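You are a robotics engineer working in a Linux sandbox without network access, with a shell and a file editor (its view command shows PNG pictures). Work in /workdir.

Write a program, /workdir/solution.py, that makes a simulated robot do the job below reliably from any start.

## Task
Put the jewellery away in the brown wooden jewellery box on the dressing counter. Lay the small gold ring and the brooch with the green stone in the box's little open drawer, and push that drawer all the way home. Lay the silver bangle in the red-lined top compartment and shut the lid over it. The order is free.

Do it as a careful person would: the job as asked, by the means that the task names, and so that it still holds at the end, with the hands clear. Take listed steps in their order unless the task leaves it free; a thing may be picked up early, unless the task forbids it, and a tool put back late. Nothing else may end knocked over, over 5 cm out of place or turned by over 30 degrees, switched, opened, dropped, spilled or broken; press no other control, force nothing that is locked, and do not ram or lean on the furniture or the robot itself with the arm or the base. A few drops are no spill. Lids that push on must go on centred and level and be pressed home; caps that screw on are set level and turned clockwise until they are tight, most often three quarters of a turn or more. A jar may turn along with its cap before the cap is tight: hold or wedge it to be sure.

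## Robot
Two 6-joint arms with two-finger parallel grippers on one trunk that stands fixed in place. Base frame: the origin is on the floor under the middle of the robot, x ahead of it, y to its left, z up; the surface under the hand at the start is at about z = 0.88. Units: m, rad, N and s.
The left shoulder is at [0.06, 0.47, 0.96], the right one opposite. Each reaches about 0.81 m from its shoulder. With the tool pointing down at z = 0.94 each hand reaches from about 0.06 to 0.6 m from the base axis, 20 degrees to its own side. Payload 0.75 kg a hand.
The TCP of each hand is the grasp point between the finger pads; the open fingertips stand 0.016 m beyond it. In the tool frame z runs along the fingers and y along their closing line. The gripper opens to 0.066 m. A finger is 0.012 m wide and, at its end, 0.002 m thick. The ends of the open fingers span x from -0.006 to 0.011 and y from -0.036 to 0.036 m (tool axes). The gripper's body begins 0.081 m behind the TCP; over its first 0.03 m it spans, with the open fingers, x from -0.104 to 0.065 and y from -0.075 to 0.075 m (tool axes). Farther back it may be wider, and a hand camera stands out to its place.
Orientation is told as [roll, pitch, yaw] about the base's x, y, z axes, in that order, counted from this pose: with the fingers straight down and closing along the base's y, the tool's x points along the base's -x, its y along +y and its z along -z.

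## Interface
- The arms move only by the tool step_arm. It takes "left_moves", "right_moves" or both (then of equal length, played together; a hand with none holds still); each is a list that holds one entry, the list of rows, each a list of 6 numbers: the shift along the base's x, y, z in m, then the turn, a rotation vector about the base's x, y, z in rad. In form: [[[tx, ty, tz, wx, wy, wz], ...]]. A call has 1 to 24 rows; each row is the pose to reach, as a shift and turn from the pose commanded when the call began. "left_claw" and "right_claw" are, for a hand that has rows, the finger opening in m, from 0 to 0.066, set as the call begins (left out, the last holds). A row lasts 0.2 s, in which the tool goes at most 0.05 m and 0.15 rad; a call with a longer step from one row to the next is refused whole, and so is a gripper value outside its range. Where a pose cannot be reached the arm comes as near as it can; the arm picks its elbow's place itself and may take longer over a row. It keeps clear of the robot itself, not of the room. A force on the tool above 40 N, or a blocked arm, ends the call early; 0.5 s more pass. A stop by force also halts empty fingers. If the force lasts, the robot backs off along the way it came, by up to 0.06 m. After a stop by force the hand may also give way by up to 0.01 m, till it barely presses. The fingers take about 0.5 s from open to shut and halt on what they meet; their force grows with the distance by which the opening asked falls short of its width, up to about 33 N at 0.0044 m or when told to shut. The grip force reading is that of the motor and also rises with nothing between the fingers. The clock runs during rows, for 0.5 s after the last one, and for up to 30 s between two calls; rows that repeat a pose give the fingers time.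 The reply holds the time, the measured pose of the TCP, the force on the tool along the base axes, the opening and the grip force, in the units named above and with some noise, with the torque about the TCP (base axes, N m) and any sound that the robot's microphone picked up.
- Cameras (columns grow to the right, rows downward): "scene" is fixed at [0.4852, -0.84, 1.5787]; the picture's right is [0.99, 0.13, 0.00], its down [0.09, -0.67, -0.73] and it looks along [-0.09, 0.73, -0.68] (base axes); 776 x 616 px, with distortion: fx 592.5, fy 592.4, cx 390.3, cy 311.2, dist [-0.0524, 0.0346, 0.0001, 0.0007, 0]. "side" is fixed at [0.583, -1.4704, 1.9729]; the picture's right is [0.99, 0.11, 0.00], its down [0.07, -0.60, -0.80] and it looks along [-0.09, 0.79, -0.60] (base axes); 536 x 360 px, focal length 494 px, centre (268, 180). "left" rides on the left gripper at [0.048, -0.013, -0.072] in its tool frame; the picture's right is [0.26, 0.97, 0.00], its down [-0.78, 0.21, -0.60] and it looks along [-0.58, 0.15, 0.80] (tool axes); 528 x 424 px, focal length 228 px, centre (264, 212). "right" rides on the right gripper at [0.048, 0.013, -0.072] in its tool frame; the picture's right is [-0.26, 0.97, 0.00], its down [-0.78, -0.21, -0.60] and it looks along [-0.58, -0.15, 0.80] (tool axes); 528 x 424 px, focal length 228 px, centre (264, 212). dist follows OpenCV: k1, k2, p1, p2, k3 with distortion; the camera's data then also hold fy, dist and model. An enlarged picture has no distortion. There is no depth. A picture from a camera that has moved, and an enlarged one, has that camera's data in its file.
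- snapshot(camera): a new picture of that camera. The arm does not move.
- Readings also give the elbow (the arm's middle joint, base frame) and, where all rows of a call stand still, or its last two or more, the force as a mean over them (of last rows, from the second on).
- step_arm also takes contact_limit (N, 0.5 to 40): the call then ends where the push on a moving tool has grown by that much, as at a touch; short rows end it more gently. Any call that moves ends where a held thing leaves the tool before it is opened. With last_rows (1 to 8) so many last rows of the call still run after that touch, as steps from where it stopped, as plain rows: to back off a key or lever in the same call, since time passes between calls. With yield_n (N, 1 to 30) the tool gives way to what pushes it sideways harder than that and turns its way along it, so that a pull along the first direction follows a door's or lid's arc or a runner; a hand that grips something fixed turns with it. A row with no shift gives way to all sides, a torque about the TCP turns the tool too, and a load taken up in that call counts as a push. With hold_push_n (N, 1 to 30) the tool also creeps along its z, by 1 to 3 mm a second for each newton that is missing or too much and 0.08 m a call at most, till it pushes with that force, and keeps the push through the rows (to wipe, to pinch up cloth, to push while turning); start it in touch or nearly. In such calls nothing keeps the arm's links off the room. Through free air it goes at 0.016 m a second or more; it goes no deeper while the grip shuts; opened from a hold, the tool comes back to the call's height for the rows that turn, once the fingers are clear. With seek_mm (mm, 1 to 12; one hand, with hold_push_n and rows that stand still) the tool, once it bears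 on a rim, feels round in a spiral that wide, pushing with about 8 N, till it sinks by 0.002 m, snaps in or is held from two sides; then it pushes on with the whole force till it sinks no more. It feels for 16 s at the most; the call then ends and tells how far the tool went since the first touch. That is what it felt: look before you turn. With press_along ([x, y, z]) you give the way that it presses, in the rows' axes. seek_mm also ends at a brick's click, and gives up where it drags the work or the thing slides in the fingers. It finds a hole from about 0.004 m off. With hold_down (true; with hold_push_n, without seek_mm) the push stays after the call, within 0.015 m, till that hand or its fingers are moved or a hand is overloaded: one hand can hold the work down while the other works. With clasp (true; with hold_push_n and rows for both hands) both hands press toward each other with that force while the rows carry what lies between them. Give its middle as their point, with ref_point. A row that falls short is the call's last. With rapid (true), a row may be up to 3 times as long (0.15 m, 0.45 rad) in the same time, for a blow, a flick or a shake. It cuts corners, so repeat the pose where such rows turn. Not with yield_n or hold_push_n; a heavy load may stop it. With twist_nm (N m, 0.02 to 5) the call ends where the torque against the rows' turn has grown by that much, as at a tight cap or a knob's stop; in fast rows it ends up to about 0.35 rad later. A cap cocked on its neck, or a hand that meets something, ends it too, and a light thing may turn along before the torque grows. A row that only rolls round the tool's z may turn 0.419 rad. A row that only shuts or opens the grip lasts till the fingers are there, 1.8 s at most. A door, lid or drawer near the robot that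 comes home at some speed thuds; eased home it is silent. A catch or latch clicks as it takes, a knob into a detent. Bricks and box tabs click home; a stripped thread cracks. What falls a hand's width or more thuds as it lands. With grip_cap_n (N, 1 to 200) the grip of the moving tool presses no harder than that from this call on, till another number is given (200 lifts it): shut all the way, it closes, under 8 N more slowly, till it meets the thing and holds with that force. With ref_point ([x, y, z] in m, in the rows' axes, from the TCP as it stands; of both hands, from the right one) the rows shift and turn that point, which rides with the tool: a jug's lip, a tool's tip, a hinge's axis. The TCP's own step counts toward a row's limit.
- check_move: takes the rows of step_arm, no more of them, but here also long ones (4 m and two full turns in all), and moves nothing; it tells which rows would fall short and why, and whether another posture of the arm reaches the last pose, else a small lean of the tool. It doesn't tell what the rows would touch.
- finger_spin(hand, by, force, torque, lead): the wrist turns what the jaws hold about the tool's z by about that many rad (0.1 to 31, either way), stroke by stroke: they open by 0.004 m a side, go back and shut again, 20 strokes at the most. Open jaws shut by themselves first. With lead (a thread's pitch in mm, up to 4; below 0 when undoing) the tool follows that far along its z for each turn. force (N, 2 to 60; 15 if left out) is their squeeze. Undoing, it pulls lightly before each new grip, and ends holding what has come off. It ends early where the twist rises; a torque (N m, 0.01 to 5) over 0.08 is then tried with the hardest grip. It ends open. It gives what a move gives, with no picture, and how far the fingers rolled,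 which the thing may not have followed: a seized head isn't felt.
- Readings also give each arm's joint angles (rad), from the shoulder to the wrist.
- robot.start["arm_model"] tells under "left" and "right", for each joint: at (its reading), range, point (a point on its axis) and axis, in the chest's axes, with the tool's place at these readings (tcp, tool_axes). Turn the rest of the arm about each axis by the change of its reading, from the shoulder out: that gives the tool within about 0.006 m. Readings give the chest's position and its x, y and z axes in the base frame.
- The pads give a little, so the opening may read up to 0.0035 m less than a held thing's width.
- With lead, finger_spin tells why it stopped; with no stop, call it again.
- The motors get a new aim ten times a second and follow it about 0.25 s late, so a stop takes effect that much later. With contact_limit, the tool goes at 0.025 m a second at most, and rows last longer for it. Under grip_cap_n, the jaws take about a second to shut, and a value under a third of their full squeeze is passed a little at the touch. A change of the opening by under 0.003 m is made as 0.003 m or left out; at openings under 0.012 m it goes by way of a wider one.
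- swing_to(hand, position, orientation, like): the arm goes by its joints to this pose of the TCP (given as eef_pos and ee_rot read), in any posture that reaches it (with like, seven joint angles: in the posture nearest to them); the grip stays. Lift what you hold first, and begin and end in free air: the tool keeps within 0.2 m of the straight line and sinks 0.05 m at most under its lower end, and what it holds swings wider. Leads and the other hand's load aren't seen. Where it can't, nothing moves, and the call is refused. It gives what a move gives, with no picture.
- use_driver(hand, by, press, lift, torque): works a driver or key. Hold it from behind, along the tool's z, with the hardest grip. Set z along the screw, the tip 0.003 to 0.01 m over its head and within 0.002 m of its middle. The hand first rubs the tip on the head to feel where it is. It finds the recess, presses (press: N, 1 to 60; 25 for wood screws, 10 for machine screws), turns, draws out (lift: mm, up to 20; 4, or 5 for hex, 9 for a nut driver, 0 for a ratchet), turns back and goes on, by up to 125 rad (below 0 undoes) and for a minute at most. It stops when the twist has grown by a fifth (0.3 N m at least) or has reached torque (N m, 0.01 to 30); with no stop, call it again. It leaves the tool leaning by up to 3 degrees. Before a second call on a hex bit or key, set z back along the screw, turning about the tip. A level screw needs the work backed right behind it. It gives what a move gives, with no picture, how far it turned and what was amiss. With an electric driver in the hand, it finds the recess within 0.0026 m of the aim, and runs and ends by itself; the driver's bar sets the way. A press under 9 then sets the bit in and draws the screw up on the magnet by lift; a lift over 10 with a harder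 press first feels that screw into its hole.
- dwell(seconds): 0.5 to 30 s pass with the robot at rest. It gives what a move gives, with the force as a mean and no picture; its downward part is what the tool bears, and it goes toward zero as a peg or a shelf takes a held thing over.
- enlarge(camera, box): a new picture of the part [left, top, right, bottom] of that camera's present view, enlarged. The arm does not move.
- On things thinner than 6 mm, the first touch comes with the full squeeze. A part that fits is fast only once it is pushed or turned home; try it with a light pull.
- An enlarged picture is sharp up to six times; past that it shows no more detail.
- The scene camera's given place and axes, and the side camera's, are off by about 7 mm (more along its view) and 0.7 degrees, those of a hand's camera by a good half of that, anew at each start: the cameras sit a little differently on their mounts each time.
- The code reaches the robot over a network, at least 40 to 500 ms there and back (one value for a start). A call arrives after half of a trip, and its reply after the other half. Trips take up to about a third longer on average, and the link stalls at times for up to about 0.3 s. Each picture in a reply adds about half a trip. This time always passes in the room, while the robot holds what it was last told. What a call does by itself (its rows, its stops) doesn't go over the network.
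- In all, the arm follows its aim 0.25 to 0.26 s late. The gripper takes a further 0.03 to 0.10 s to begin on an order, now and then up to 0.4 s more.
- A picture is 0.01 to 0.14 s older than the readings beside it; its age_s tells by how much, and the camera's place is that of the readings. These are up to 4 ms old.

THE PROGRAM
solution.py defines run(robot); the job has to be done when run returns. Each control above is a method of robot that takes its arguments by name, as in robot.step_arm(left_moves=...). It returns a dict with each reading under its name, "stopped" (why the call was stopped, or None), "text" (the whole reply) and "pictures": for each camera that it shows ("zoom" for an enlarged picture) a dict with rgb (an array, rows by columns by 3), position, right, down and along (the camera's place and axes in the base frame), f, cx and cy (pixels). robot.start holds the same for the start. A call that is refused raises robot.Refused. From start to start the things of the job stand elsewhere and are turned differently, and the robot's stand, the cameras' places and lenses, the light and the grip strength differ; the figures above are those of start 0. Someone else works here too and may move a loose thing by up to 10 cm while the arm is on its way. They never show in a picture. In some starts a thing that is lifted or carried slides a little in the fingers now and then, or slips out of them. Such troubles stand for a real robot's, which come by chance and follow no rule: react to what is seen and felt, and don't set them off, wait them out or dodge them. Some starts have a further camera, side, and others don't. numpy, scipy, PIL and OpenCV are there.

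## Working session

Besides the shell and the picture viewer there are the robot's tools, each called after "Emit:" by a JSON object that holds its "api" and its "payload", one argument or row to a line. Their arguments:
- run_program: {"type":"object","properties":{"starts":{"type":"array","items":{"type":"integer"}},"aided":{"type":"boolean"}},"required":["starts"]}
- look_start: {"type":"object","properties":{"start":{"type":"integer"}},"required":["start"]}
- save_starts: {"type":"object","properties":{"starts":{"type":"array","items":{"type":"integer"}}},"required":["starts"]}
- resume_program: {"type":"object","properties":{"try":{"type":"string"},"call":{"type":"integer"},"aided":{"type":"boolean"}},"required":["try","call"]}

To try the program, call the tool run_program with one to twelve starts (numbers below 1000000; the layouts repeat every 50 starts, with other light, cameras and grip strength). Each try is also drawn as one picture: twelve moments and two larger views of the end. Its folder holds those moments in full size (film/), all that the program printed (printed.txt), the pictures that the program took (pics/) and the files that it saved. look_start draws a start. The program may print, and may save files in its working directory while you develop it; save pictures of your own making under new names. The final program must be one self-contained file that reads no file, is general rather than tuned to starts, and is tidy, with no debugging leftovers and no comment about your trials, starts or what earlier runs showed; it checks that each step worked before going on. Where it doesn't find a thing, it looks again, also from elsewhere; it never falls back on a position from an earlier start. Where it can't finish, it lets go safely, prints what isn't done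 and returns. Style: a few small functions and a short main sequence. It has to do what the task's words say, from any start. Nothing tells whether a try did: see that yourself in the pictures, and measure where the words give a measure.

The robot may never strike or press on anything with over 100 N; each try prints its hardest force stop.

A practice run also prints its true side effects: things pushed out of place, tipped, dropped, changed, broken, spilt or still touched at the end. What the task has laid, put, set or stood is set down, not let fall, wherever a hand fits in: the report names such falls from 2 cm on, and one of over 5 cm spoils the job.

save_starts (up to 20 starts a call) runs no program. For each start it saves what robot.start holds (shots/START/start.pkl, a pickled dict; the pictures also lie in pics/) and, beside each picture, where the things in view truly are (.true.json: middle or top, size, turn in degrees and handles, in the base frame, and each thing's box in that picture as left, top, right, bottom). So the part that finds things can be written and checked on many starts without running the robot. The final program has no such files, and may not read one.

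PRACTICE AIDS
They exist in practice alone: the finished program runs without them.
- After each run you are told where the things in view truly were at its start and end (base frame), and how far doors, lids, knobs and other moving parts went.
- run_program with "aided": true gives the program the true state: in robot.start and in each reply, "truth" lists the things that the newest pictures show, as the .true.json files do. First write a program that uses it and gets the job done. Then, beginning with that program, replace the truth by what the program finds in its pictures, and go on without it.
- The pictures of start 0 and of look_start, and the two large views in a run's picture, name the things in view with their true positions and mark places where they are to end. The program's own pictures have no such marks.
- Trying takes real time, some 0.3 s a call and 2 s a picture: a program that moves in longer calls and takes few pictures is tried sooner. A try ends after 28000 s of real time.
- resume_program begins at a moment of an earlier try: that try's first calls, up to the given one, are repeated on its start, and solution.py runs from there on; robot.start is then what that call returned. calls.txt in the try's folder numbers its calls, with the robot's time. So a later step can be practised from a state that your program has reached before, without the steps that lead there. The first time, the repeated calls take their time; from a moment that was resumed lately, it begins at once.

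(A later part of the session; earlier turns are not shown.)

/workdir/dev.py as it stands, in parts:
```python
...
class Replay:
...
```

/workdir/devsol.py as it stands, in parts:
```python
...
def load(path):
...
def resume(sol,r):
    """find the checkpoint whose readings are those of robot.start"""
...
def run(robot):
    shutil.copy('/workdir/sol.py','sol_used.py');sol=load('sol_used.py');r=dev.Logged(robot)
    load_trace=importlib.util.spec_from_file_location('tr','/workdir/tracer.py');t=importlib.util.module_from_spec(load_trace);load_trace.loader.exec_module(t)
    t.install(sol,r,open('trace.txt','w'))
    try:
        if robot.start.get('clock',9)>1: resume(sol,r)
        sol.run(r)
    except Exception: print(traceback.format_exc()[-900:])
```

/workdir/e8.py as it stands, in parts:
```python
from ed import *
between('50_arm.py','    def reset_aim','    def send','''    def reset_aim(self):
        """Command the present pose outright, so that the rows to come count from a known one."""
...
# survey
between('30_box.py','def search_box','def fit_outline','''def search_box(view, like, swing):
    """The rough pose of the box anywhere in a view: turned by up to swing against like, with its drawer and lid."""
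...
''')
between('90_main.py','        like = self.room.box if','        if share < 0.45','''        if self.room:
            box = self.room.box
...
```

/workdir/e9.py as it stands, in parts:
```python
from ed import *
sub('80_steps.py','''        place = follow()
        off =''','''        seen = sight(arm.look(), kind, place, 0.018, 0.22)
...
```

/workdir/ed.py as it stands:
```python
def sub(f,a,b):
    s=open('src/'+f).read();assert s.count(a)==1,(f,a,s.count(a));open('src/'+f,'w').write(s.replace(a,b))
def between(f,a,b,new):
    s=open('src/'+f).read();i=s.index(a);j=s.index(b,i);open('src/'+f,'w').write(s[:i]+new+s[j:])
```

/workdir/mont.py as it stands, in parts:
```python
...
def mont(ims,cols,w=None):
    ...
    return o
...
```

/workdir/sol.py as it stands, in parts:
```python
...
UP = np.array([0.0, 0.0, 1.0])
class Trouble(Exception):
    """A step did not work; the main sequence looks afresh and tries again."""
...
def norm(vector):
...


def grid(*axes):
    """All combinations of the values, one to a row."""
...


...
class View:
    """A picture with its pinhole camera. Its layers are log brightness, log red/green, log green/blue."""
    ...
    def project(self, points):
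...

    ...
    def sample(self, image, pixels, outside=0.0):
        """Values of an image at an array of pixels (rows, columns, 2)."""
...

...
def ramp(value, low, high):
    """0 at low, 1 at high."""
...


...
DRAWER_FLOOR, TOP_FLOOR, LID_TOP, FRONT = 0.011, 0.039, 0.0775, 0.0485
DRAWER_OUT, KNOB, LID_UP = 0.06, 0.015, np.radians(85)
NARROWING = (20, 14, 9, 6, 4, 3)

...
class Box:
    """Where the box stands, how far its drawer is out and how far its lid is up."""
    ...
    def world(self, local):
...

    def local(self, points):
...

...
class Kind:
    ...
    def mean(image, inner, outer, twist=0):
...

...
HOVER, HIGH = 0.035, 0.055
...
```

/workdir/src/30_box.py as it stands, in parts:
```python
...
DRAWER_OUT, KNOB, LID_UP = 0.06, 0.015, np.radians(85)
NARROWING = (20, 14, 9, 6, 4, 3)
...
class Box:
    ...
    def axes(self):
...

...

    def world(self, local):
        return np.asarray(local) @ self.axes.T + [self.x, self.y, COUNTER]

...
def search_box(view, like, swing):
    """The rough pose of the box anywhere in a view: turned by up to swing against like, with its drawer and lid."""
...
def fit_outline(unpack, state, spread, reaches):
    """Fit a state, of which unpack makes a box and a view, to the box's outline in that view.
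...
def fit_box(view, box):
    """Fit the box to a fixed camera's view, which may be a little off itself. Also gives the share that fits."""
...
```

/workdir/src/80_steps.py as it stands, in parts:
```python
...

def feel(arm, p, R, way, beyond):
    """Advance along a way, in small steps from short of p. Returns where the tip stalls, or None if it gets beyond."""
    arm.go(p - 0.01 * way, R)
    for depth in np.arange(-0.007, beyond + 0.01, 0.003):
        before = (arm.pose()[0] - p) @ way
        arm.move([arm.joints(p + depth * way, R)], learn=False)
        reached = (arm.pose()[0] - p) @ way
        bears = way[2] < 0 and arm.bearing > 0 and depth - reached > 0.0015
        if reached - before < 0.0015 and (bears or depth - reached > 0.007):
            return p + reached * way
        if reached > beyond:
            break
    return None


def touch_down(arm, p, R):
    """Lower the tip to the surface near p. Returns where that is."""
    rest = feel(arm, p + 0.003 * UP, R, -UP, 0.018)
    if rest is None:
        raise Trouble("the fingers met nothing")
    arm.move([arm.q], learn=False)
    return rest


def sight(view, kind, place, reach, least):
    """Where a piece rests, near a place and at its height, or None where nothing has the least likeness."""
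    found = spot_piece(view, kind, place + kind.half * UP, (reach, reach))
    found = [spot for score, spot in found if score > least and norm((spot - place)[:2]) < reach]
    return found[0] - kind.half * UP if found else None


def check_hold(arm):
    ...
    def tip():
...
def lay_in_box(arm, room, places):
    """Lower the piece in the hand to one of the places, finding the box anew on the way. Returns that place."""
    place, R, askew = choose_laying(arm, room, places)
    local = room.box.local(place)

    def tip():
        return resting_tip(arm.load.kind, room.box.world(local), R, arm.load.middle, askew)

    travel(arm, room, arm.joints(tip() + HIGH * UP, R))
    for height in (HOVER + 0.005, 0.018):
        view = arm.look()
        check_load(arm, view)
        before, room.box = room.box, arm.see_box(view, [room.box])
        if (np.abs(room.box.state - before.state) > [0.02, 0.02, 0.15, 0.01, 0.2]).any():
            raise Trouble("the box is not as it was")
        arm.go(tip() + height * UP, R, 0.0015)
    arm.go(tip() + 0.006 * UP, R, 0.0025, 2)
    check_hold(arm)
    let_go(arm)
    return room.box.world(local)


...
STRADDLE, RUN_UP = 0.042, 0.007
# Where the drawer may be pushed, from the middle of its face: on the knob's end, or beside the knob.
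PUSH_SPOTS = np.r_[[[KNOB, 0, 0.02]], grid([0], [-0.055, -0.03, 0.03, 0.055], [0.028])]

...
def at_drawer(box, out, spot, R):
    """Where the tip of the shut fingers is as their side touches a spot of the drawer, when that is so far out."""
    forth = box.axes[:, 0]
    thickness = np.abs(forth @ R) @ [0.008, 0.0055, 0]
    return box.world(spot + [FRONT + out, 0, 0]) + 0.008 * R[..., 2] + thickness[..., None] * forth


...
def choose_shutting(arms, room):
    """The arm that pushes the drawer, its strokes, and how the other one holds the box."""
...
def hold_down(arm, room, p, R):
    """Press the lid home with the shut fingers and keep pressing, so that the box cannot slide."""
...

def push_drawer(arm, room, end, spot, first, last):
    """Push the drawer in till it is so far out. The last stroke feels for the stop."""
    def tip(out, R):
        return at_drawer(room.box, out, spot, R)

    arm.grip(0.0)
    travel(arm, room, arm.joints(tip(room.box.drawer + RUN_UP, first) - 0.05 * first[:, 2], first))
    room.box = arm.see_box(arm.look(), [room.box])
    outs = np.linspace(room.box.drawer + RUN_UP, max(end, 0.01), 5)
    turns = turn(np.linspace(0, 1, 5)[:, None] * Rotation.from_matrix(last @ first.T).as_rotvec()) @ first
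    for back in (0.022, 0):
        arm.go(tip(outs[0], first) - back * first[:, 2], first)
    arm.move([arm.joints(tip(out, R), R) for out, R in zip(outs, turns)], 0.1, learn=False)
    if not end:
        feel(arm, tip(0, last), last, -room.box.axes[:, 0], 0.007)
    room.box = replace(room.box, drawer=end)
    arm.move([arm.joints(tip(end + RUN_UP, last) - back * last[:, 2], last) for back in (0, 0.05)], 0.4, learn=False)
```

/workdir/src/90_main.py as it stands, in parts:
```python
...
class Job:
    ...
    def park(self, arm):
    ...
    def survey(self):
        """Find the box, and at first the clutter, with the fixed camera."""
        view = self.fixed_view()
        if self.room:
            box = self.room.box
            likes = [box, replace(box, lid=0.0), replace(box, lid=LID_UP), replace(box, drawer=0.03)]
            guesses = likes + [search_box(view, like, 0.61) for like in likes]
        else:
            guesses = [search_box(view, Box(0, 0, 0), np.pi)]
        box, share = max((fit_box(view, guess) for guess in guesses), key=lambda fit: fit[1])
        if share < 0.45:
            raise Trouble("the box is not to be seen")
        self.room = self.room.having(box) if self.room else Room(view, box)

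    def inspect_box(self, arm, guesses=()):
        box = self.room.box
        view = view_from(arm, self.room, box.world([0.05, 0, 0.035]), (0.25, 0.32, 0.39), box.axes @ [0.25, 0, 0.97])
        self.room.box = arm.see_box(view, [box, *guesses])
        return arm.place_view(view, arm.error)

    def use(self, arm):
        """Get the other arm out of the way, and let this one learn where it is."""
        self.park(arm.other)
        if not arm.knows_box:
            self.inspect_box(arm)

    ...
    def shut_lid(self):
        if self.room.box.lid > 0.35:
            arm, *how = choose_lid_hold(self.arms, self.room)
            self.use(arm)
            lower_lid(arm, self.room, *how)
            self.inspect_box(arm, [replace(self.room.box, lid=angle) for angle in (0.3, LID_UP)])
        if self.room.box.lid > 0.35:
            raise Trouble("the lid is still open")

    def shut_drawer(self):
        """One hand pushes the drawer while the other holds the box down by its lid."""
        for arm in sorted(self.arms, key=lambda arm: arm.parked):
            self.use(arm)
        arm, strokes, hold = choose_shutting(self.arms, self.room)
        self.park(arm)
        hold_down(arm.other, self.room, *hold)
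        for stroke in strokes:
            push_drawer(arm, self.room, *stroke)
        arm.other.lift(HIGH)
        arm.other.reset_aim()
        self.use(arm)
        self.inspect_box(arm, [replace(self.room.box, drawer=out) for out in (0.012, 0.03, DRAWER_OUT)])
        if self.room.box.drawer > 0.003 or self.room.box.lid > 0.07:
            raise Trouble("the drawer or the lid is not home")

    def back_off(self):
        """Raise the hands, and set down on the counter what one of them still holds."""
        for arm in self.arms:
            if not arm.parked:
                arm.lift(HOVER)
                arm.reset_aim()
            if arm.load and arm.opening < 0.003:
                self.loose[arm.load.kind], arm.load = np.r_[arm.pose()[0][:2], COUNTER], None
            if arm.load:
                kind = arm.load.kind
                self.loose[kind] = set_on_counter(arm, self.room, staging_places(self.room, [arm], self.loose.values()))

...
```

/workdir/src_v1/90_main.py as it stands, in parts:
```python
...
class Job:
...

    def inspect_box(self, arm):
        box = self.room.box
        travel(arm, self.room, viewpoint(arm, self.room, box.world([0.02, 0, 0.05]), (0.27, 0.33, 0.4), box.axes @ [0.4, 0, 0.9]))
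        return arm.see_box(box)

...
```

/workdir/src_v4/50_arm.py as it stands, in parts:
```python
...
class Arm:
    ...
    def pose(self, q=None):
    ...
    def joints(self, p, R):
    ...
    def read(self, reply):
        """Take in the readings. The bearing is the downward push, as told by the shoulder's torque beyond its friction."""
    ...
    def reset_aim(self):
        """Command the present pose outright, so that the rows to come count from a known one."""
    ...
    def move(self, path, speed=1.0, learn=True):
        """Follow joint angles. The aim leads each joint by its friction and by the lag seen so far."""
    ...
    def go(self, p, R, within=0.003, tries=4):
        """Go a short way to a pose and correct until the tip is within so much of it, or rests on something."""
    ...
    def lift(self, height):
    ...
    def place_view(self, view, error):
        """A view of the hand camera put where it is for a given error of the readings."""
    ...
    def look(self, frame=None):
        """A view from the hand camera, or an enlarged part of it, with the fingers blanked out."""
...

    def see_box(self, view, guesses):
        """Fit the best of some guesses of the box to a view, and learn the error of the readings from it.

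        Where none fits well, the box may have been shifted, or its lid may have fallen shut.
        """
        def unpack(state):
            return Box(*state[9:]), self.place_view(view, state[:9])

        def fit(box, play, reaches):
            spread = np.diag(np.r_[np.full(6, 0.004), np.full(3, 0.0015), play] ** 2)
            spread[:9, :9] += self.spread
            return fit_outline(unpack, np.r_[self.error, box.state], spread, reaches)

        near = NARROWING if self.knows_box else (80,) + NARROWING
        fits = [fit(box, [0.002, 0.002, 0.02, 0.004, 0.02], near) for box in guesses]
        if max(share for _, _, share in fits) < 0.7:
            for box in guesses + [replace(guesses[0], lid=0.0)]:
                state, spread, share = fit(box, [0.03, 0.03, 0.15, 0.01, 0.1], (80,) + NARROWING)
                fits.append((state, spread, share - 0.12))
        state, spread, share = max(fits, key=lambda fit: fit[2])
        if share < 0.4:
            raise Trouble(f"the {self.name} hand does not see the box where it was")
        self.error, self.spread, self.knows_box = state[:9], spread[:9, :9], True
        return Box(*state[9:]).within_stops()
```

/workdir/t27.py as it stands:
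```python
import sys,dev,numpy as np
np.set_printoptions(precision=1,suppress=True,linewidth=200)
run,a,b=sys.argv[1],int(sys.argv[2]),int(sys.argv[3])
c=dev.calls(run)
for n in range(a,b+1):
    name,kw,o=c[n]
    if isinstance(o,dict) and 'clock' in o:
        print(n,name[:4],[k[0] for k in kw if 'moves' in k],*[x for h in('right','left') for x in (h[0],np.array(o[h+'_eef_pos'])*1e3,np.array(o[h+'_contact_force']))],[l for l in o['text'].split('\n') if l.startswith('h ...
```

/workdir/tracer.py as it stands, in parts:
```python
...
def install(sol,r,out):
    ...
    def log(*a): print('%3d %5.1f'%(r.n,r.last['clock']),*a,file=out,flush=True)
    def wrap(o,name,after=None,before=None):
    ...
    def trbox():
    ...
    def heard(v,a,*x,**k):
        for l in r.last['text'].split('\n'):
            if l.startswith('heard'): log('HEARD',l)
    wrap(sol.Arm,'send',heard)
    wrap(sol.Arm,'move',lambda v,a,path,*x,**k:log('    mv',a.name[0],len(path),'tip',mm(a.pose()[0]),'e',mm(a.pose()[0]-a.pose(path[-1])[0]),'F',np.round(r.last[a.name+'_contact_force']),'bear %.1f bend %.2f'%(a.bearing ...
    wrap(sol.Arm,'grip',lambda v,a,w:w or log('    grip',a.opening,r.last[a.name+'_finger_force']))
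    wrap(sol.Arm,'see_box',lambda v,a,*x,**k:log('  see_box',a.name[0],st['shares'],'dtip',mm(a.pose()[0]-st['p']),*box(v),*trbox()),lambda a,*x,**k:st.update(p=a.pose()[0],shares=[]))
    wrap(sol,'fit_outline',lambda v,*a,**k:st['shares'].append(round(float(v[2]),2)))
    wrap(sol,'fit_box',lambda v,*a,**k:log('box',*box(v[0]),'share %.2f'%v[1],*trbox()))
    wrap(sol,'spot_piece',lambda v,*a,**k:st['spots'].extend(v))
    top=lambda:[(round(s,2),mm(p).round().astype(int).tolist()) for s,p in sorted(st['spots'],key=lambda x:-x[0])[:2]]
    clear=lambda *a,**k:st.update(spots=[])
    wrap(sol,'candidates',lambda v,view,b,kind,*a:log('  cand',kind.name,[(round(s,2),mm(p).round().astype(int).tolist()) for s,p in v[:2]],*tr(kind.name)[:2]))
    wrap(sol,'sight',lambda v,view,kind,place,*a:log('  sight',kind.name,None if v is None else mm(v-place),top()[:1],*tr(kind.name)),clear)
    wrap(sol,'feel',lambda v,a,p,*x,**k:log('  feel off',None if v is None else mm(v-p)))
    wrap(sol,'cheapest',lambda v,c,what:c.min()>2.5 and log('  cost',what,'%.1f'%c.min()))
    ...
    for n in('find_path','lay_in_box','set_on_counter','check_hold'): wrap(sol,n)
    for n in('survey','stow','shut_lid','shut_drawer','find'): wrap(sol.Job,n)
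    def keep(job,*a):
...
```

View /workdir/v/a.png

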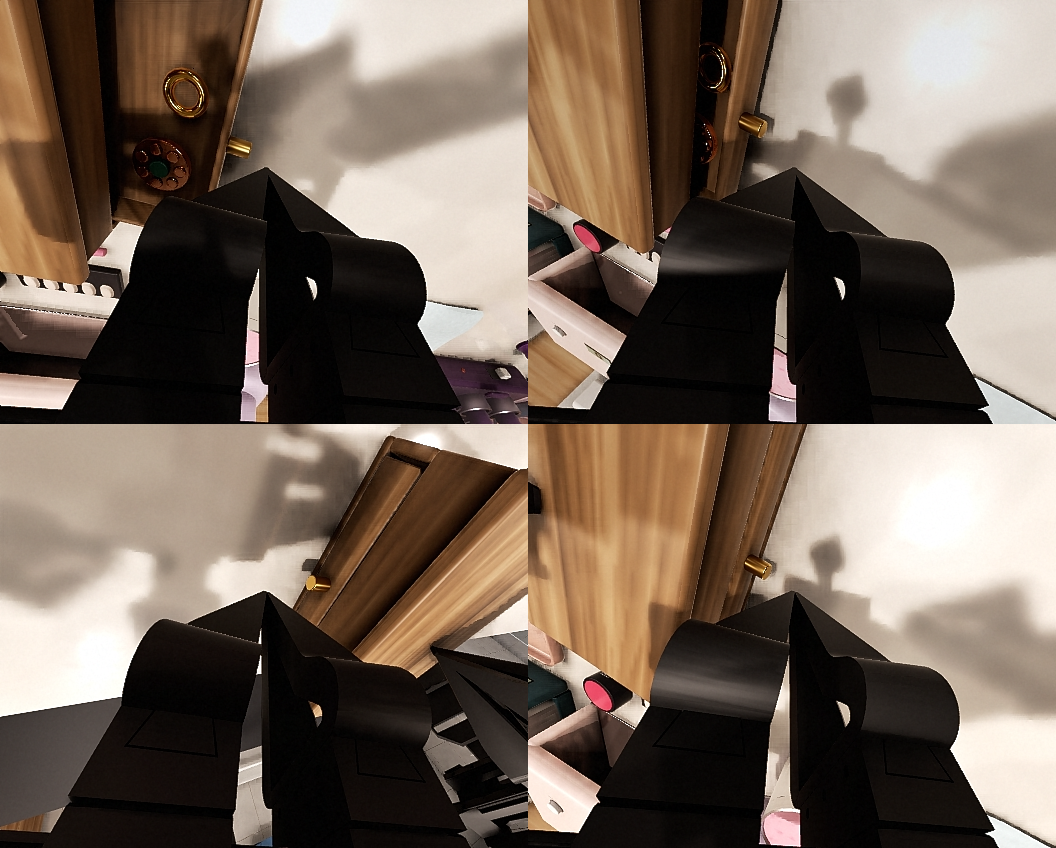

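```bash
cd /workdir && cat > t31.py <<'E'
"""collect inspection views (view, box, true drawer) from old runs"""
import sys,dev,exp,pickle,numpy as np,contextlib,io
from dataclasses import astuple
for run in sys.argv[1:]:
    sol=exp.load(f'runs/{run}/sol_used.py');r=dev.Replay(run);out=[];f=sol.Job.inspect_box
    def g(job,*a,**k):
        v=f(job,*a,**k);t=r.truth.get('jewellery box drawer',{}).get('now')
        out.append((r.n,astuple(v),astuple(job.room.box),t));return v
    sol.Job.inspect_box=g
    try:
        with contextlib.redirect_stdout(io.StringIO()): sol.run(r)
    except dev.End: pass
    pickle.dump(out,open(f'data/insp_{run}.pkl','wb'));print(run,len(out),flush=True)
E
(timeout 560 python3 t31.py 012_start1 012_start12 012_start15 011_start0 & timeout 560 python3 t31.py 012_start16 012_start29 012_start38 011_start7; wait)
```

```text
012_start16 10
012_start1 10
012_start29 7
012_start12 10
012_start15 10
011_start0 7
012_start38 14
011_start7 7
```

```bash
cd /workdir && cat >> src/30_box.py <<'E'


def drawer_by_knob(view, box):
    """How far a drawer that is nearly home stands out, as told by the end of its brass knob."""
    step, spots = 0.00025, grid(np.arange(-0.006, 0.016, 0.00025), [-0.002, 0, 0.002], [0]).reshape(-1, 3, 3)
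    brass = view.sample(view.layers[..., 2] + view.layers[..., 1], view.project(box.world(KNOB_END + spots))).mean(1)
    falls = -ndimage.gaussian_filter1d(ramp(brass, 0.1, 0.5), 0.0008 / step, order=1, mode="nearest")
    ahead, *others = box.local(view.p) - KNOB_END
    return spots[falls.argmax(), 0, 0] - 0.004 * abs(ahead) / norm(others)
E
python3 - <<'E'
from ed import *
sub('30_box.py','NARROWING =','KNOB_END = np.array([FRONT + KNOB, 0, 0.02])\nNARROWING =')
E
sh build.sh; cat > t32.py <<'E'
from sol import *
import pickle,glob
from mont import mont
ims=[]
for f in sorted(glob.glob('data/insp_*.pkl')):
    o=[]
    for n,v,b,t in pickle.load(open(f,'rb')):
        v=View(*v);box=Box(*b)
        if t is None: continue
        sh=box if t<.03 else replace(box,x=box.world([.06,0,0])[0],y=box.world([.06,0,0])[1])
        m=drawer_by_knob(v,sh)+(t>.03)*.06;c=sh.local(v.p)-KNOB_END
        o.append('%.1f/f%.1f/k%.1f(%d)'%(t*1e3,box.drawer*1e3,m*1e3,np.degrees(np.arctan2(c[0],c[2]))))
        if t<.03:
            y,x=np.meshgrid(np.arange(-.02,.02,.0002),np.arange(.03,-.025,-.0002));L=v.sample(v.layers,v.project(sh.world(KNOB_END+np.dstack([x,y,0*x]))))
            r=np.exp(L[...,1]);g=np.exp(-L[...,2]);k=np.exp(L[...,0])*3/(r+1+g);im=np.clip(np.dstack([k*g,k,k*r])-8,0,255).astype(np.uint8)
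            for d,col in((t,(0,255,0)),(m,(0,0,255))): cv2.line(im,(0,int((.03-d)/.0002)),(50,int((.03-d)/.0002)),col)
            cv2.putText(im,o[-1],(2,14),0,.45,(255,0,0));ims.append(im)
    print(f[10:-4],*o)
cv2.imwrite('v/a.png',mont(ims,6))
E
python3 t32.py
```

```text
011_start0 60.0/f60.0/k58.7(0) 60.0/f58.4/k59.5(-6) 60.0/f59.3/k59.0(-3) 60.0/f59.6/k59.1(-2) 60.0/f56.9/k58.0(-13) 60.0/f57.5/k58.5(-11) 0.0/f0.0/k-0.7(10)
011_start7 60.0/f60.0/k59.4(-23) 60.0/f60.0/k60.2(-7) 60.0/f60.0/k59.9(-8) 60.0/f60.0/k59.7(-8) 60.0/f60.0/k59.7(-8) 60.0/f60.0/k60.2(-11) 0.0/f0.7/k1.5(3)
012_start1 60.0/f59.9/k61.8(-11) 60.0/f60.0/k62.0(-7) 60.0/f60.0/k62.0(-6) 60.0/f60.0/k63.5(-7) 60.0/f60.0/k62.1(-6) 60.0/f60.0/k62.0(-6) 9.6/f10.7/k9.9(-5) 9.6/f10.2/k9.7(-4) 9.6/f10.8/k10.0(-4) 9.6/f0.0/k-4.3(-4)
012_start12 60.0/f60.0/k63.4(-15) 60.0/f60.0/k62.1(-8) 60.0/f60.0/k60.6(-9) 60.0/f60.0/k61.2(-10) 60.0/f60.0/k61.6(-22) 60.0/f60.0/k63.0(-10) 60.0/f60.0/k61.4(-12) 60.0/f60.0/k61.8(-22) 60.0/f60.0/k62.8(-9) 9.5/f0.0/k8.4(1)
012_start15 60.0/f59.0/k57.4(-18) 60.0/f59.6/k58.0(-11) 60.0/f60.0/k59.5(-6) 60.0/f60.0/k74.2(-7) 60.0/f60.0/k59.6(-22) 60.0/f60.0/k60.8(-6) 60.0/f59.8/k58.7(-20) 60.0/f60.0/k60.8(-6) 15.3/f14.9/k13.9(4) 3.0/f2.7/k1.5(4)
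012_start16 60.0/f60.0/k59.6(-12) 60.0/f60.0/k59.3(-13) 60.0/f60.0/k60.0(-13) 60.0/f60.0/k60.4(-15) 60.0/f60.0/k59.2(-4) 60.0/f59.9/k58.9(0) 60.0/f60.0/k60.4(-14) 7.8/f7.5/k7.6(12) 7.9/f7.5/k7.8(13) 2.8/f2.5/k1.9(8)
012_start29 60.0/f60.0/k59.2(-8) 60.0/f60.0/k58.7(-3) 60.0/f60.0/k59.6(-6) 60.0/f58.3/k60.7(-7) 60.0/f60.0/k59.1(-6) 60.0/f60.0/k59.1(-6) 3.4/f0.0/k2.0(-7)
012_start38 60.0/f59.5/k58.8(-23) 60.0/f60.0/k59.8(-17) 60.0/f60.0/k57.7(-8) 60.0/f60.0/k58.9(-8) 60.0/f59.4/k58.8(-20) 60.0/f60.0/k59.4(-1) 60.0/f60.0/k58.4(-8) 60.0/f60.0/k58.9(-7) 9.5/f9.0/k8.3(5) 8.8/f8.6/k7.9(5) 8.8/f8.6/k8.3(6) 3.4/f3.3/k2.6(5) 3.2/f4.4/k3.1(2) 2.9/f3.4/k2.2(4)
```

View /workdir/v/a.png

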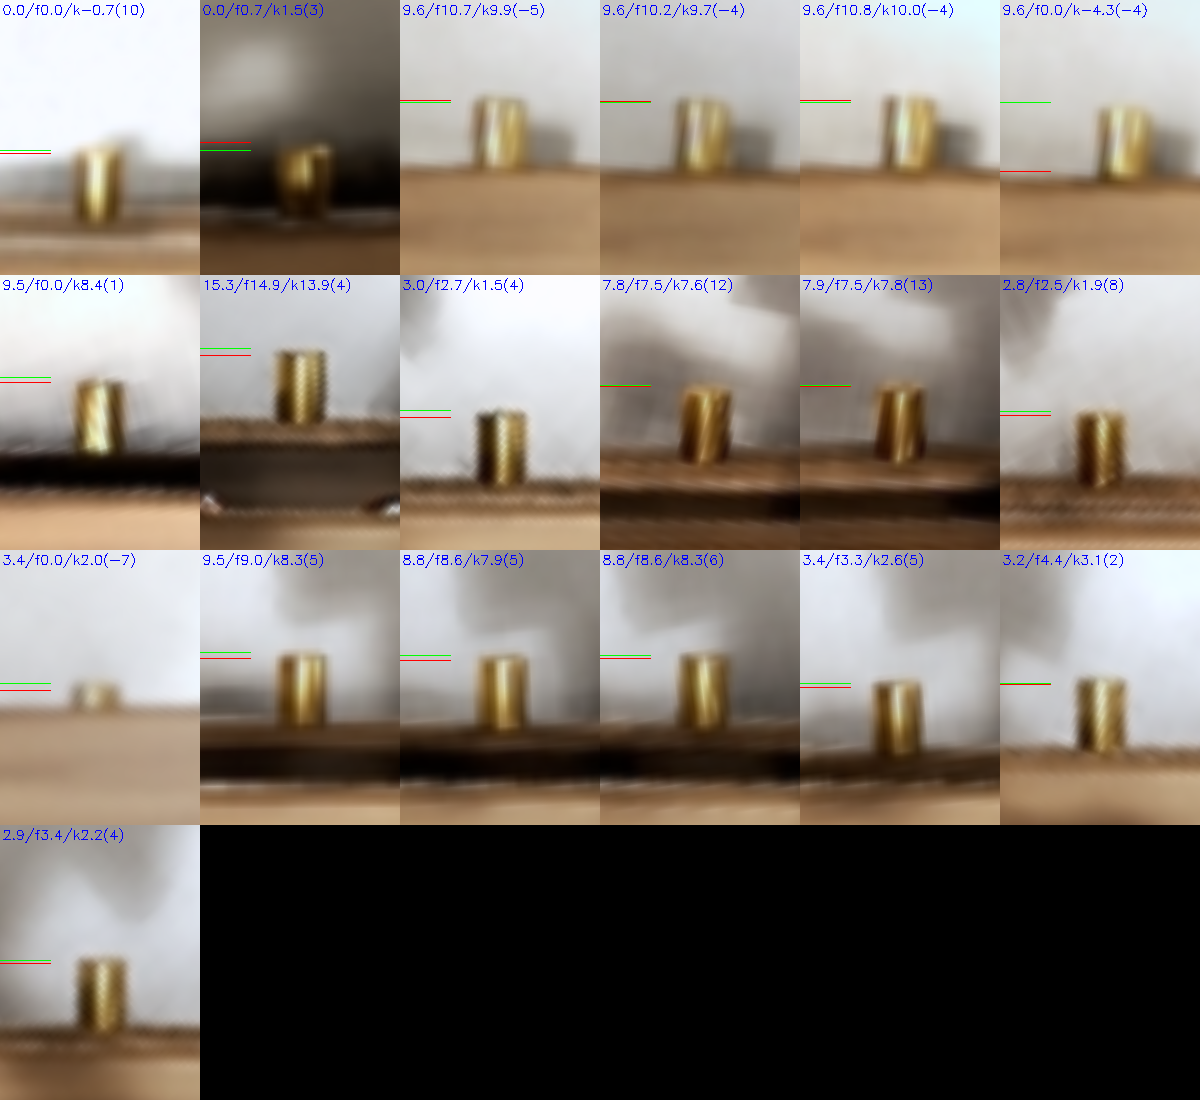

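```bash
cd /workdir && cat > /tmp/e.py <<'E'
from ed import *
s=open('src/30_box.py').read();i=s.index('def drawer_by_knob')
open('src/30_box.py','w').write(s[:i]+'''def drawer_by_knob(view, box):
    """How far a drawer that is nearly home stands out, as told by the end of its brass knob."""
    outs = np.arange(-0.006, 0.016, 0.00025)
    spots = box.world(KNOB_END + grid(outs, np.linspace(-0.005, 0.005, 9), [0])).reshape(len(outs), -1, 3)
    brass = ramp(view.sample(view.layers[..., 1] + view.layers[..., 2], view.project(spots)), 0.1, 0.5).mean(1)
    end = outs[ndimage.gaussian_filter1d(np.minimum(brass, 0.5), 3, order=1, mode="nearest").argmin()]
    ahead, *others = box.local(view.p) - KNOB_END
    return end - 0.004 * abs(ahead) / norm(others)
''')
sub('30_box.py','''    def world(self, local):''','''    def variants(self):
        """The box with its drawer and lid in other states."""
        return [replace(self, drawer=out, lid=lid) for out, lid in grid(np.linspace(0, DRAWER_OUT, 5), [0, LID_UP])]

    def world(self, local):''')
between('50_arm.py','    def see_box','        self.error, self.spread, self.knows_box =','''    def see_box(self, view, box, others=()):
        """Fit the box to a view, and learn the error of the readings from it.

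        Where it fits badly, it may be in one of the other states, or have been shifted, or its lid may have fallen.
        """
        def unpack(state):
            return Box(*state[9:]), self.place_view(view, state[:9])

        def fit(box, play, reaches, doubt):
            spread = np.diag(np.r_[np.full(6, 0.004), np.full(3, 0.0015), play] ** 2)
            spread[:9, :9] += self.spread
            state, spread, share = fit_outline(unpack, np.r_[self.error, box.state], spread, reaches)
            return share - doubt, state, spread

        def best(fits):
            return max(fits, key=lambda fit: fit[0])

        tight, loose, wide = [0.002, 0.002, 0.02, 0.004, 0.02], [0.03, 0.03, 0.15, 0.01, 0.1], (80,) + NARROWING
        fits = [fit(box, tight, NARROWING if self.knows_box else wide, 0)]
        if fits[0][0] < 0.8:
            fits += [fit(other, tight, NARROWING, 0.05) for other in others]
        if best(fits)[0] < 0.7:
            fits += [fit(guess, loose, wide, 0.12) for guess in (box, *(others or [replace(box, lid=0.0)]))]
        share, state, spread = best(fits)
        if share < 0.4:
            raise Trouble(f"the {self.name} hand does not see the box where it was")
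''')
between('80_steps.py','def feel(','def sight(','''def touch_down(arm, p, R):
    """Lower the tip in small steps to the surface near p. Returns where that is."""
    arm.go(p + 0.013 * UP, R)
    for height in np.arange(0.01, -0.025, -0.003):
        before = arm.pose()[0][2] - p[2]
        arm.move([arm.joints(p + height * UP, R)], learn=False)
        reached = arm.pose()[0][2] - p[2]
        if before - reached < 0.0015 and reached - height > (0.0015 if arm.bearing > 0 else 0.007):
            arm.move([arm.q], learn=False)
            return p + reached * UP
        if reached < -0.015:
            break
    raise Trouble("the fingers met nothing")


''')
sub('80_steps.py','arm.see_box(view, [room.box])','arm.see_box(view, room.box)')
sub('80_steps.py','arm.see_box(arm.look(), [room.box])','arm.see_box(arm.look(), room.box)')
sub('80_steps.py','''def push_drawer(''','''def press_home(arm, home, R, way):
    """Push on in small steps till the tip stays behind its aim, or is well past home."""
    lags = []
    for depth in np.arange(-0.008, 0.015, 0.002):
        arm.move([arm.joints(home + depth * way, R)], learn=False)
        reached = (arm.pose()[0] - home) @ way
        lags.append(depth - reached)
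        if reached > 0.006 or lags[-1] - min(lags) > (0.004 if reached > -0.005 else 0.009):
            return


def push_drawer(''')
sub('80_steps.py','feel(arm, tip(0, last), last, -room.box.axes[:, 0], 0.007)','press_home(arm, tip(0, last), last, -room.box.axes[:, 0])')
sub('80_steps.py','np.r_[[[KNOB, 0, 0.02]], grid([0], [-0.055','np.r_[[KNOB_END], grid([FRONT], [-0.055')
sub('80_steps.py','''# Where the drawer may be pushed, from the middle of its face: on the knob's end, or beside the knob.''','''# Where the drawer may be pushed: on the knob's end, or on its face beside the knob.''')
sub('80_steps.py','spot + [FRONT + out, 0, 0]','spot + [out, 0, 0]')
between('90_main.py','        if self.room:\n            box = self.room.box','        if share < 0.45','''        if self.room:
            likes = [self.room.box, *self.room.box.variants()]
            fits = [fit_box(view, guess) for like in likes for guess in (like, search_box(view, like, 0.61))]
            box, share = fits[np.argmax([share + 0.05 * (number < 2) for number, (_, share) in enumerate(fits)])]
        else:
            box, share = fit_box(view, search_box(view, Box(0, 0, 0), np.pi))
''')
sub('90_main.py','def inspect_box(self, arm, guesses=()):','def inspect_box(self, arm):')
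sub('90_main.py','arm.see_box(view, [box, *guesses])','arm.see_box(view, box, box.variants())')
sub('90_main.py','self.inspect_box(arm, [replace(self.room.box, lid=angle) for angle in (0.3, LID_UP)])','self.inspect_box(arm)')
between('90_main.py','    def shut_drawer','    def back_off','''    def box_is_shut(self):
        """Look at the drawer and the lid with the hand that is nearer to the box's front."""
        arm = min(self.arms, key=lambda arm: norm(arm.base - self.room.box.world([0.25, 0, 0])))
        self.park(arm.other)
        view, box = self.inspect_box(arm), self.room.box
        if box.drawer < 0.012:
            box.drawer = max(box.drawer, drawer_by_knob(view, box))
        return box.drawer < 0.0025 and box.covered

    def shut_drawer(self):
        """One hand pushes the drawer while the other holds the box down by its lid."""
        if self.box_is_shut():
            return
        for arm in sorted(self.arms, key=lambda arm: arm.parked):
            self.use(arm)
        arm, strokes, hold = choose_shutting(self.arms, self.room)
        self.park(arm)
        hold_down(arm.other, self.room, *hold)
        for stroke in strokes:
            push_drawer(arm, self.room, *stroke)
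        arm.other.lift(HIGH)
        arm.other.reset_aim()
        if not self.box_is_shut():
            raise Trouble("the drawer or the lid is not home")

''')
E
python3 /tmp/e.py && sh build.sh && python3 t32.py | tr ' ' '\n' | grep -v '^60' | tr '\n' ' '; python3 - <<'E'
s=open('/workdir/tracer.py').read()
s=s.replace("    wrap(sol,'feel',lambda v,a,p,*x,**k:log('  feel off',None if v is None else mm(v-p)))","    wrap(sol,'touch_down',lambda v,a,p,*x,**k:log('  touch off',mm(v-p)[2]))\n    wrap(sol,'press_home',lambda v,a,p,R,way:log('  pressed',mm((a.pose()[0]-p)@way)))\n    wrap(sol,'drawer_by_knob',lambda v,view,b:log('  knob',mm(v),'fit',mm(b.drawer),'cam',mm(b.local(view.p))))")
s=s.replace("wrap(sol,'fit_box',lambda v,*a,**k:log('box',*box(v[0]),'share %.2f'%v[1],*trbox()))","wrap(sol,'fit_box',lambda v,*a,**k:st.setdefault('sv',[]).append(round(float(v[1]),2)))\n    wrap(sol.Job,'survey',lambda v,j:log('survey',*box(j.room.box),st.pop('sv'),*trbox()))")
s=s.replace("for n in('survey','stow',","for n in('stow',")
open('/workdir/tracer.py','w').write(s)
E
(grep start1\  resume.txt; grep -v start1\  resume.txt) > /tmp/r && cp /tmp/r resume.txt; cat resume.txt
```

```text
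011_start0 0.0/f0.0/k-1.0(10) 011_start7 0.0/f0.7/k2.8(3) 012_start1 9.6/f10.7/k9.4(-5) 9.6/f10.2/k9.5(-4) 9.6/f10.8/k9.7(-4) 9.6/f0.0/k7.7(-4) 012_start12 9.5/f0.0/k8.7(1) 012_start15 15.3/f14.9/k14.2(4) 3.0/f2.7/k2.0(4) 012_start16 7.8/f7.5/k8.1(12) 7.9/f7.5/k8.5(13) 2.8/f2.5/k2.2(8) 012_start29 3.4/f0.0/k1.5(-7) 012_start38 9.5/f9.0/k8.6(5) 8.8/f8.6/k8.4(5) 8.8/f8.6/k8.8(6) 3.4/f3.3/k3.1(5) 3.2/f4.4/k3.6(2) 2.9/f3.4/k2.7(4) 012_start1 271
012_start16 188
012_start12 259
012_start15 241
012_start29 251
012_start38 212
```

Emit:
{"api": "resume_program", "payload": {
  "try": "012_start1",
  "call": 271,
  "aided": true
}}

```text
start 1: the program ran to its end; ended at 498 s after 55 calls; force stops 0; side effects: none; picture: runs/015_start1/film.png
truly, at the start (base frame, m): ring middle [0.575, -0.195, 0.887], turned 180.0 degrees; jewel box drawer top [0.298, 0.21, 0.891], turned -107.0 degrees; brooch middle [0.552, -0.157, 0.887], turned -160.0 degrees; jewellery box drawer middle [0.297, 0.21, 0.895], slid to 0.06 (shut 0.0, open 0.06); bangle middle [0.56, -0.26, 0.888], turned -180.0 degrees; jewel box top [0.359, 0.191, 0.919], turned -107.0 degrees; jewellery box lid middle [0.405, 0.177, 1.0], turned to 85.0 degrees (shut 0.0, open 85.0); jewellery box middle [0.359, 0.191, 0.914], turned -107.0 degrees; toothpaste pump pump middle [0.565, -0.627, 1.027], slid to -0.0 (shut 0.0, open 0.012); rinse bowl middle [0.568, -0.445, 0.91], turned -180.0 degrees; wax pot middle [0.565, 0.23, 0.908], turned -90.0 degrees; toothpaste pump middle [0.57, -0.63, 0.943], turned -120.0 degrees; night guard middle [0.582, -0.555, 0.885], turned -100.0 degrees; gel brush middle [0.522, 0.02, 0.888], turned -178.0 degrees; nail tip card middle [0.568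, 0.06, 0.885], turned -90.0 degrees; face cloth middle [0.564, 0.42, 0.886], its own corners [[0.611, 0.521, 0.883], [0.61, 0.52, 0.889], [0.602, 0.323, 0.889], [0.608, 0.322, 0.883]], 54% lying open
truly, at the end (base frame, m): ring middle [0.351, 0.215, 0.894], turned -157.0 degrees; jewel box drawer top [0.355, 0.192, 0.891], turned -107.0 degrees; brooch middle [0.341, 0.165, 0.894], turned -83.0 degrees; jewellery box drawer middle [0.355, 0.192, 0.895], slid to 0.0 (shut 0.0, open 0.06); bangle middle [0.362, 0.19, 0.923], turned -113.0 degrees; jewel box top [0.359, 0.191, 0.919], turned -107.0 degrees; jewellery box lid middle [0.356, 0.192, 0.953], turned to -0.0 degrees (shut 0.0, open 85.0); toothpaste pump pump middle [0.565, -0.627, 1.027], slid to -0.0 (shut 0.0, open 0.012); toothpaste pump middle [0.57, -0.63, 0.943], turned -120.0 degrees; heated roller middle [0.57, 0.66, 0.91], turned -180.0 degrees
truly, parts that move: jewellery box drawer slides from 0 (shut) to 60 (open) mm: 60 at the start, -0 to 60 on the way, 0 at the end; jewellery box lid turns from 0 (shut) to 85 (open) degrees: 85 at the start, -0 to 85 on the way, -0 at the end; toothpaste pump pump slides from 0 (shut) to 12 (open) mm: -0 at the start, -0 to -0 on the way, -0 at the end; nail lamp button slides from 0 (shut) to 3 (open) mm: -0 at the start, -0 to -0 on the way, -0 at the end; ultrasonic start button slides from 0 (shut) to 3 (open) mm: -0 at the start, -0 to -0 on the way, -0 at the end; ultrasonic cleaner lid turns from 0 (shut) to 105 (open) degrees: -0 at the start, -0 to -0 on the way, -0 at the end; water flosser dial turns from 0 (shut) to 120 (open) degrees: 0 at the start, 0 to 0 on the way, 0 at the end; wax warmer lid turns from 0 (shut) to 105 (open) degrees: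 -0 at the start, -0 to -0 on the way, -0 at the end
Trouble: the right arm fell short.
The jewellery is put away.
```

```bash
cd /workdir; cut -c1-170 runs/015_start1/trace.txt; python3 t27.py 015_start1 16 48 | cut -c1-110
```

```text
  1 393.6     mv l 36 tip [ 286.6  225.4 1069.4] e [ 2.3 -0.5  5.5] F [12. -8.  7.] bear -12.4 bend 1.59
  3 394.7   see_box l [0.96] dtip [-0.2 -0.1  0.3] [356.6 189.6] yaw 163.1 drawer 60.0 lid 0.0 T [359. 191.] 163.0 0.06 -0.0
  4 398.5     mv l 36 tip [ 190.   632.5 1130.7] e [-1.2 -3.   1.2] F [6. 6. 4.] bear -22.5 bend 1.61
  4 398.5   cost shut the drawer 2.7
  4 398.5 HOLD right [-28.   30.   81.9] (yaw 61 roll 39 pitch -54)
  5 405.8     grip 0.0 26.0
  7 412.1     mv r 36 tip [372.6 149.9 996.6] e [-2.  -2.8 -0.4] F [-12. -18.   0.] bear -5.7 bend 0.88
  8 413.1     mv r 1 tip [372.9 152.3 977.3] e [-1.8 -0.4  2.4] F [3. 4. 6.] bear -1.3 bend 0.91
  9 414.0     mv r 1 tip [373.3 152.5 971.8] e [-1.3 -0.2 -0.2] F [-3. -1.  4.] bear -2.9 bend 0.91
 10 415.0     mv r 1 tip [373.9 152.7 969.6] e [-0.7 -0.   0.7] F [2. 0. 4.] bear -3.0 bend 0.92
 11 415.8     mv r 1 tip [374.8 152.8 966.3] e [0.1 0.1 0.4] F [3. 1. 7.] bear -0.2 bend 0.91
 12 416.7     mv r 1 tip [374.7 153.2 963.6] e [0.1 0.5 0.7] F [2. 3. 4.] bear -2.7 bend 0.92
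 13 417.5     mv r 1 tip [374.7 153.7 962.8] e [0.  1.  2.9] F [-0. -2.  6.] bear -1.0 bend 0.92
 14 418.4     mv r 1 tip [374.5 154.1 962.8] e [-0.2  1.3  5.8] F [5. 5. 6.] bear -0.6 bend 0.92
 15 419.2     mv r 1 tip [374.5 154.3 962.6] e [-0.1  1.6  8.7] F [-2. -5.  8.] bear 1.2 bend 0.92
 16 420.1     mv r 1 tip [374.5 154.3 962.5] e [-0.   0.  -0.1] F [ -8. -11.   3.] bear -2.9 bend 0.92
 16 420.1   touch off 0.7
 17 423.2 DRAWER left 0.025 [63.5  0.  20. ] (yaw -105 roll 0 pitch 15) (yaw -105 roll 0 pitch 15)
 18 424.6     grip 0.0 25.9
 19 431.7     mv l 30 tip [225.8 217.7 944.2] e [ 2.4 -1.   3.7] F [-6. 11. -2.] bear -17.7 bend 1.73
 20 431.7   see_box l [0.85] dtip [ 0.1 -1.3  0.2] [356.5 190.1] yaw 162.8 drawer 59.5 lid 0.0 T [359. 191.] 163.0 0.06 -0.0
 21 433.3     mv l 1 tip [226.  224.5 914.8] e [ 0.2 -2.3  1.2] F [-0. -3.  7.] bear -9.1 bend 1.81
 22 434.3     mv l 1 tip [227.7 231.7 893.1] e [ 0.4 -0.5  0.8] F [-0. -3.  7.] bear -9.3 bend 1.86
 23 437.2     mv l 5 tip [266.2 220.9 892.5] e [-0.8  0.9  0.2] F [-12.  16.   0.] bear -15.1 bend 1.75
 24 438.7     mv l 2 tip [256.8 209.2 940.1] e [-0.2 -0.4 -0.5] F [  1.   1. -10.] bear -22.0 bend 1.66
 24 438.7 DRAWER left 0 [63.5  0.  20. ] (yaw -120 roll 15 pitch 30) (yaw -120 roll 22 pitch 30)
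 25 439.7     grip 0.0 25.6
 26 442.4     mv l 8 tip [240.1 205.4 936.2] e [-1.1 -1.1  1. ] F [-4. 13. -1.] bear -15.9 bend 1.78
 27 442.4   see_box l [0.63, 0.68, 0.68] dtip [1.3 0.4 1.2] [356.  189.8] yaw 163.0 drawer 25.8 lid 0.0 T [359. 191.] 163.0 0.0258 -0.0
 28 445.2     mv l 1 tip [251.8 214.7 912.8] e [-0.4 -0.5  1.1] F [-0. -4.  6.] bear -8.7 bend 1.85
 29 446.3     mv l 1 tip [261.  223.  893.2] e [-0.9  0.8 -0.1] F [-0. -3.  6.] bear -8.4 bend 1.90
 30 449.6     mv l 5 tip [281.8 215.  891.5] e [-3.4  0.1 -2.1] F [-5. -1.  7.] bear -7.8 bend 1.91
 31 450.4     mv l 1 tip [282.8 214.9 891.3] e [-4.3  0.5 -2.3] F [-8.  6.  7.] bear -8.4 bend 1.91
 32 451.3     mv l 1 tip [287.6 213.3 891.4] e [-1.4 -0.4 -2.2] F [-9. 13.  0.] bear -15.4 bend 1.90
 33 452.1     mv l 1 tip [288.9 212.9 891.3] e [-2.  -0.3 -2.3] F [-9. 15.  1.] bear -15.1 bend 1.90
 34 453.0     mv l 1 tip [290.  212.5 891.6] e [-2.8 -0.1 -2. ] F [-10.  14.   0.] bear -15.3 bend 1.89
 35 453.9     mv l 1 tip [291.7 212.2 891.5] e [-3.1  0.3 -2.1] F [-10.  14.   2.] bear -15.0 bend 1.89
 36 454.7     mv l 1 tip [294.4 211.3 891.3] e [-2.2 -0.1 -2.3] F [-11.  14.   1.] bear -15.3 bend 1.88
 37 455.6     mv l 1 tip [296.2 210.9 891.4] e [-2.4  0.1 -2.2] F [-11.  14.   1.] bear -15.7 bend 1.88
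 38 456.4     mv l 1 tip [297.7 210.2 891.5] e [-2.7  0.  -2.1] F [-10.  13.   2.] bear -14.5 bend 1.87
 39 457.3     mv l 1 tip [298.2 210.  891.4] e [-4.1  0.4 -2.2] F [-14.  18.   3.] bear -13.6 bend 1.87
 40 458.1     mv l 1 tip [298.6 209.9 891.5] e [-5.7  0.9 -2.1] F [-17.  18.   4.] bear -12.5 bend 1.87
 40 458.1   pressed 4.3
 41 459.8     mv l 2 tip [262.7 199.3 933.1] e [ 1.5 -1.3 -0.5] F [ 0.  0. -9.] bear -20.4 bend 1.82
 43 462.3 TROUBLE in move the right arm fell short
 44 463.6     mv r 1 tip [ 379.   159.  1005.9] e [ 1.1  0.3 -7.1] F [-2. -1. -9.] bear -14.8 bend 0.84
 46 465.7     mv l 1 tip [262.7 197.1 968. ] e [-0.  -2.2 -0.1] F [ -2.   0. -10.] bear -21.1 bend 1.76
 49 476.9     mv r 59 tip [ 185.9 -633.  1134.3] e [-5.1  5.5  5.7] F [ 5. -5.  9.] bear -18.1 bend 1.61
 50 481.8     mv l 36 tip [ 189.3  631.9 1135. ] e [-2.3 -2.4  5.4] F [ 2.  2. -7.] bear -29.2 bend 1.60
 51 481.8 survey [357.3 189.5] yaw 163.4 drawer 0.0 lid 0.2 [1.0, 1.0, 1.0, 1.0, 0.31, 0.12, 0.6, 0.6, 0.32, 0.14, 0.6, 0.6, 0.25, 0.14, 0.58, 0.58, 0.29, 0.15, 0.56, 0.5
 52 492.9     mv l 36 tip [ 280.4  211.3 1061.1] e [ 1.3 -0.  -3.1] F [-8. 10. -7.] bear -16.9 bend 1.39
 54 494.4   see_box l [1.0] dtip [-0.4 -0.1 -0.4] [357.4 189.5] yaw 163.3 drawer 0.0 lid 0.3 T [359. 191.] 163.0 0.0 -0.0
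 54 494.4   knob 0.8 fit 0.0 cam [125.3   5.6 269.8]
 55 498.0     mv l 36 tip [ 190.2  634.2 1130.7] e [-1.4  0.   1.3] F [6. 7. 8.] bear -19.5 bend 1.61
16 step ['r'] r [373.8 147.  964.9] [ -7.9 -11.    3.3] l [ 182.8  636.9 1144.7] [2.6 3.3 0.7] []
17 step ['r'] r [374.9 150.8 963.8] [ 6.   6.8 15.3] l [ 182.7  636.8 1144.8] [3.6 2.  1.7] []
18 step ['l'] r [374.9 150.7 963.7] [ 3.9  3.3 14.7] l [ 182.8  636.8 1144.8] [1.2 1.5 0.9] []
19 step ['l'] r [374.8 150.7 963.7] [ 2.3  2.4 15.9] l [228.7 206.8 956.3] [-5.5 11.3 -2.3] []
21 step ['l'] r [374.8 150.7 963.7] [ 2.1  2.2 16.2] l [228.6 214.7 926.6] [-0.3 -3.1  6.7] []
22 step ['l'] r [374.8 150.7 963.7] [ 2.   1.7 15.9] l [230.  221.9 905. ] [-0.2 -3.1  6.6] []
23 step ['l'] r [375.  150.6 963.6] [ 1.3  0.4 16.8] l [268.6 211.3 904.6] [-12.2  16.3   0.5] []
24 step ['l'] r [374.9 150.7 963.7] [ 1.4  0.5 15.9] l [259.4 199.7 952.2] [ 0.8  1.4 -9.9] []
25 step ['l'] r [374.8 150.7 963.7] [ 0.8  0.  15.7] l [259.2 199.  953.3] [ 0.8  0.6 -9.1] []
26 step ['l'] r [374.8 150.7 963.7] [ 1.7  0.9 16.4] l [235.4 192.2 946.8] [-4.  13.  -1.1] []
28 step ['l'] r [374.8 150.7 963.7] [ 1.2  0.2 15.6] l [245.3 201.  922.1] [-0.5 -4.1  6. ] []
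29 step ['l'] r [374.8 150.7 963.7] [ 0.5 -0.3 15.7] l [254.2 209.3 902.4] [-0.4 -3.   6.4] []
30 step ['l'] r [374.9 150.6 963.6] [-0.2 -0.2 16.3] l [272.9 201.4 900.5] [-4.6 -1.2  6.9] []
31 step ['l'] r [374.9 150.6 963.6] [ 0.5  0.3 15.2] l [273.8 201.3 900.2] [-8.   5.5  7.4] []
32 step ['l'] r [374.9 150.6 963.6] [ 0.5 -1.1 16.1] l [278.6 199.8 900.4] [-9.4 13.1  0.3] []
33 step ['l'] r [374.9 150.6 963.6] [-0.4 -0.7 16. ] l [279.9 199.3 900.3] [-8.8 15.4  0.6] []
34 step ['l'] r [375.  150.6 963.6] [-1.3  0.2 15.9] l [281.1 198.9 900.6] [-10.1  13.8   0.5] []
35 step ['l'] r [375.  150.6 963.6] [ 0.3 -0.6 15.4] l [282.7 198.7 900.5] [-10.3  13.9   1.6] []
36 step ['l'] r [375.  150.6 963.6] [ 0.5 -1.1 15.6] l [285.5 197.7 900.3] [-10.8  14.3   1.2] []
37 step ['l'] r [375.  150.6 963.6] [-0.3  0.  16.1] l [287.2 197.4 900.4] [-10.7  13.9   0.8] []
38 step ['l'] r [375.  150.6 963.6] [-0.2 -1.5 16.3] l [288.8 196.7 900.5] [-9.6 13.2  1.7] []
39 step ['l'] r [375.1 150.6 963.6] [ 0.5 -1.4 15. ] l [289.3 196.5 900.4] [-14.3  18.3   2.6] []
40 step ['l'] r [375.2 150.5 963.6] [ 1.9 -1.3 15.9] l [289.7 196.4 900.6] [-17.2  17.9   4.1] []
41 step ['l'] r [375.1 150.6 963.6] [-1.3 -4.  16.5] l [254.4 185.9 942.4] [ 0.2  0.3 -8.8] []
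42 step ['r'] r [377.  150.9 978.5] [-1.1 -1.9 -7.4] l [253.9 185.5 943.1] [ 1.7  0.2 -9.1] []
43 swin [] r [376.9 151.2 979.8] [ -9.9 -12.7  -1.8] l [253.9 185.3 943.4] [ 1.1  0.  -8.6] []
44 step ['r'] r [ 378.6  151.7 1008. ] [-1.7 -1.2 -8.9] l [253.8 184.9 943.8] [ 1.8 -1.  -8.2] []
45 swin [] r [ 378.8  151.9 1009.6] [ -8.4 -10.   -3.2] l [253.8 184.8 944.1] [ 1.2 -1.2 -8.4] []
46 step ['l'] r [ 378.9  151.9 1010. ] [-7.3 -9.9 -1.9] l [254.9 183.9 977.7] [-1.8  0.5 -9.6] []
47 swin [] r [ 378.9  151.8 1010.1] [-6.5 -8.4 -2.9] l [254.7 183.8 977.9] [-0.6  0.6 -1.3] []
48 step ['r'] r [ 222.6 -637.2 1144.5] [ 7.1 -7.   8.1] l [254.9 183.5 978.6] [-0.6 -0.2 -1.2] []
```

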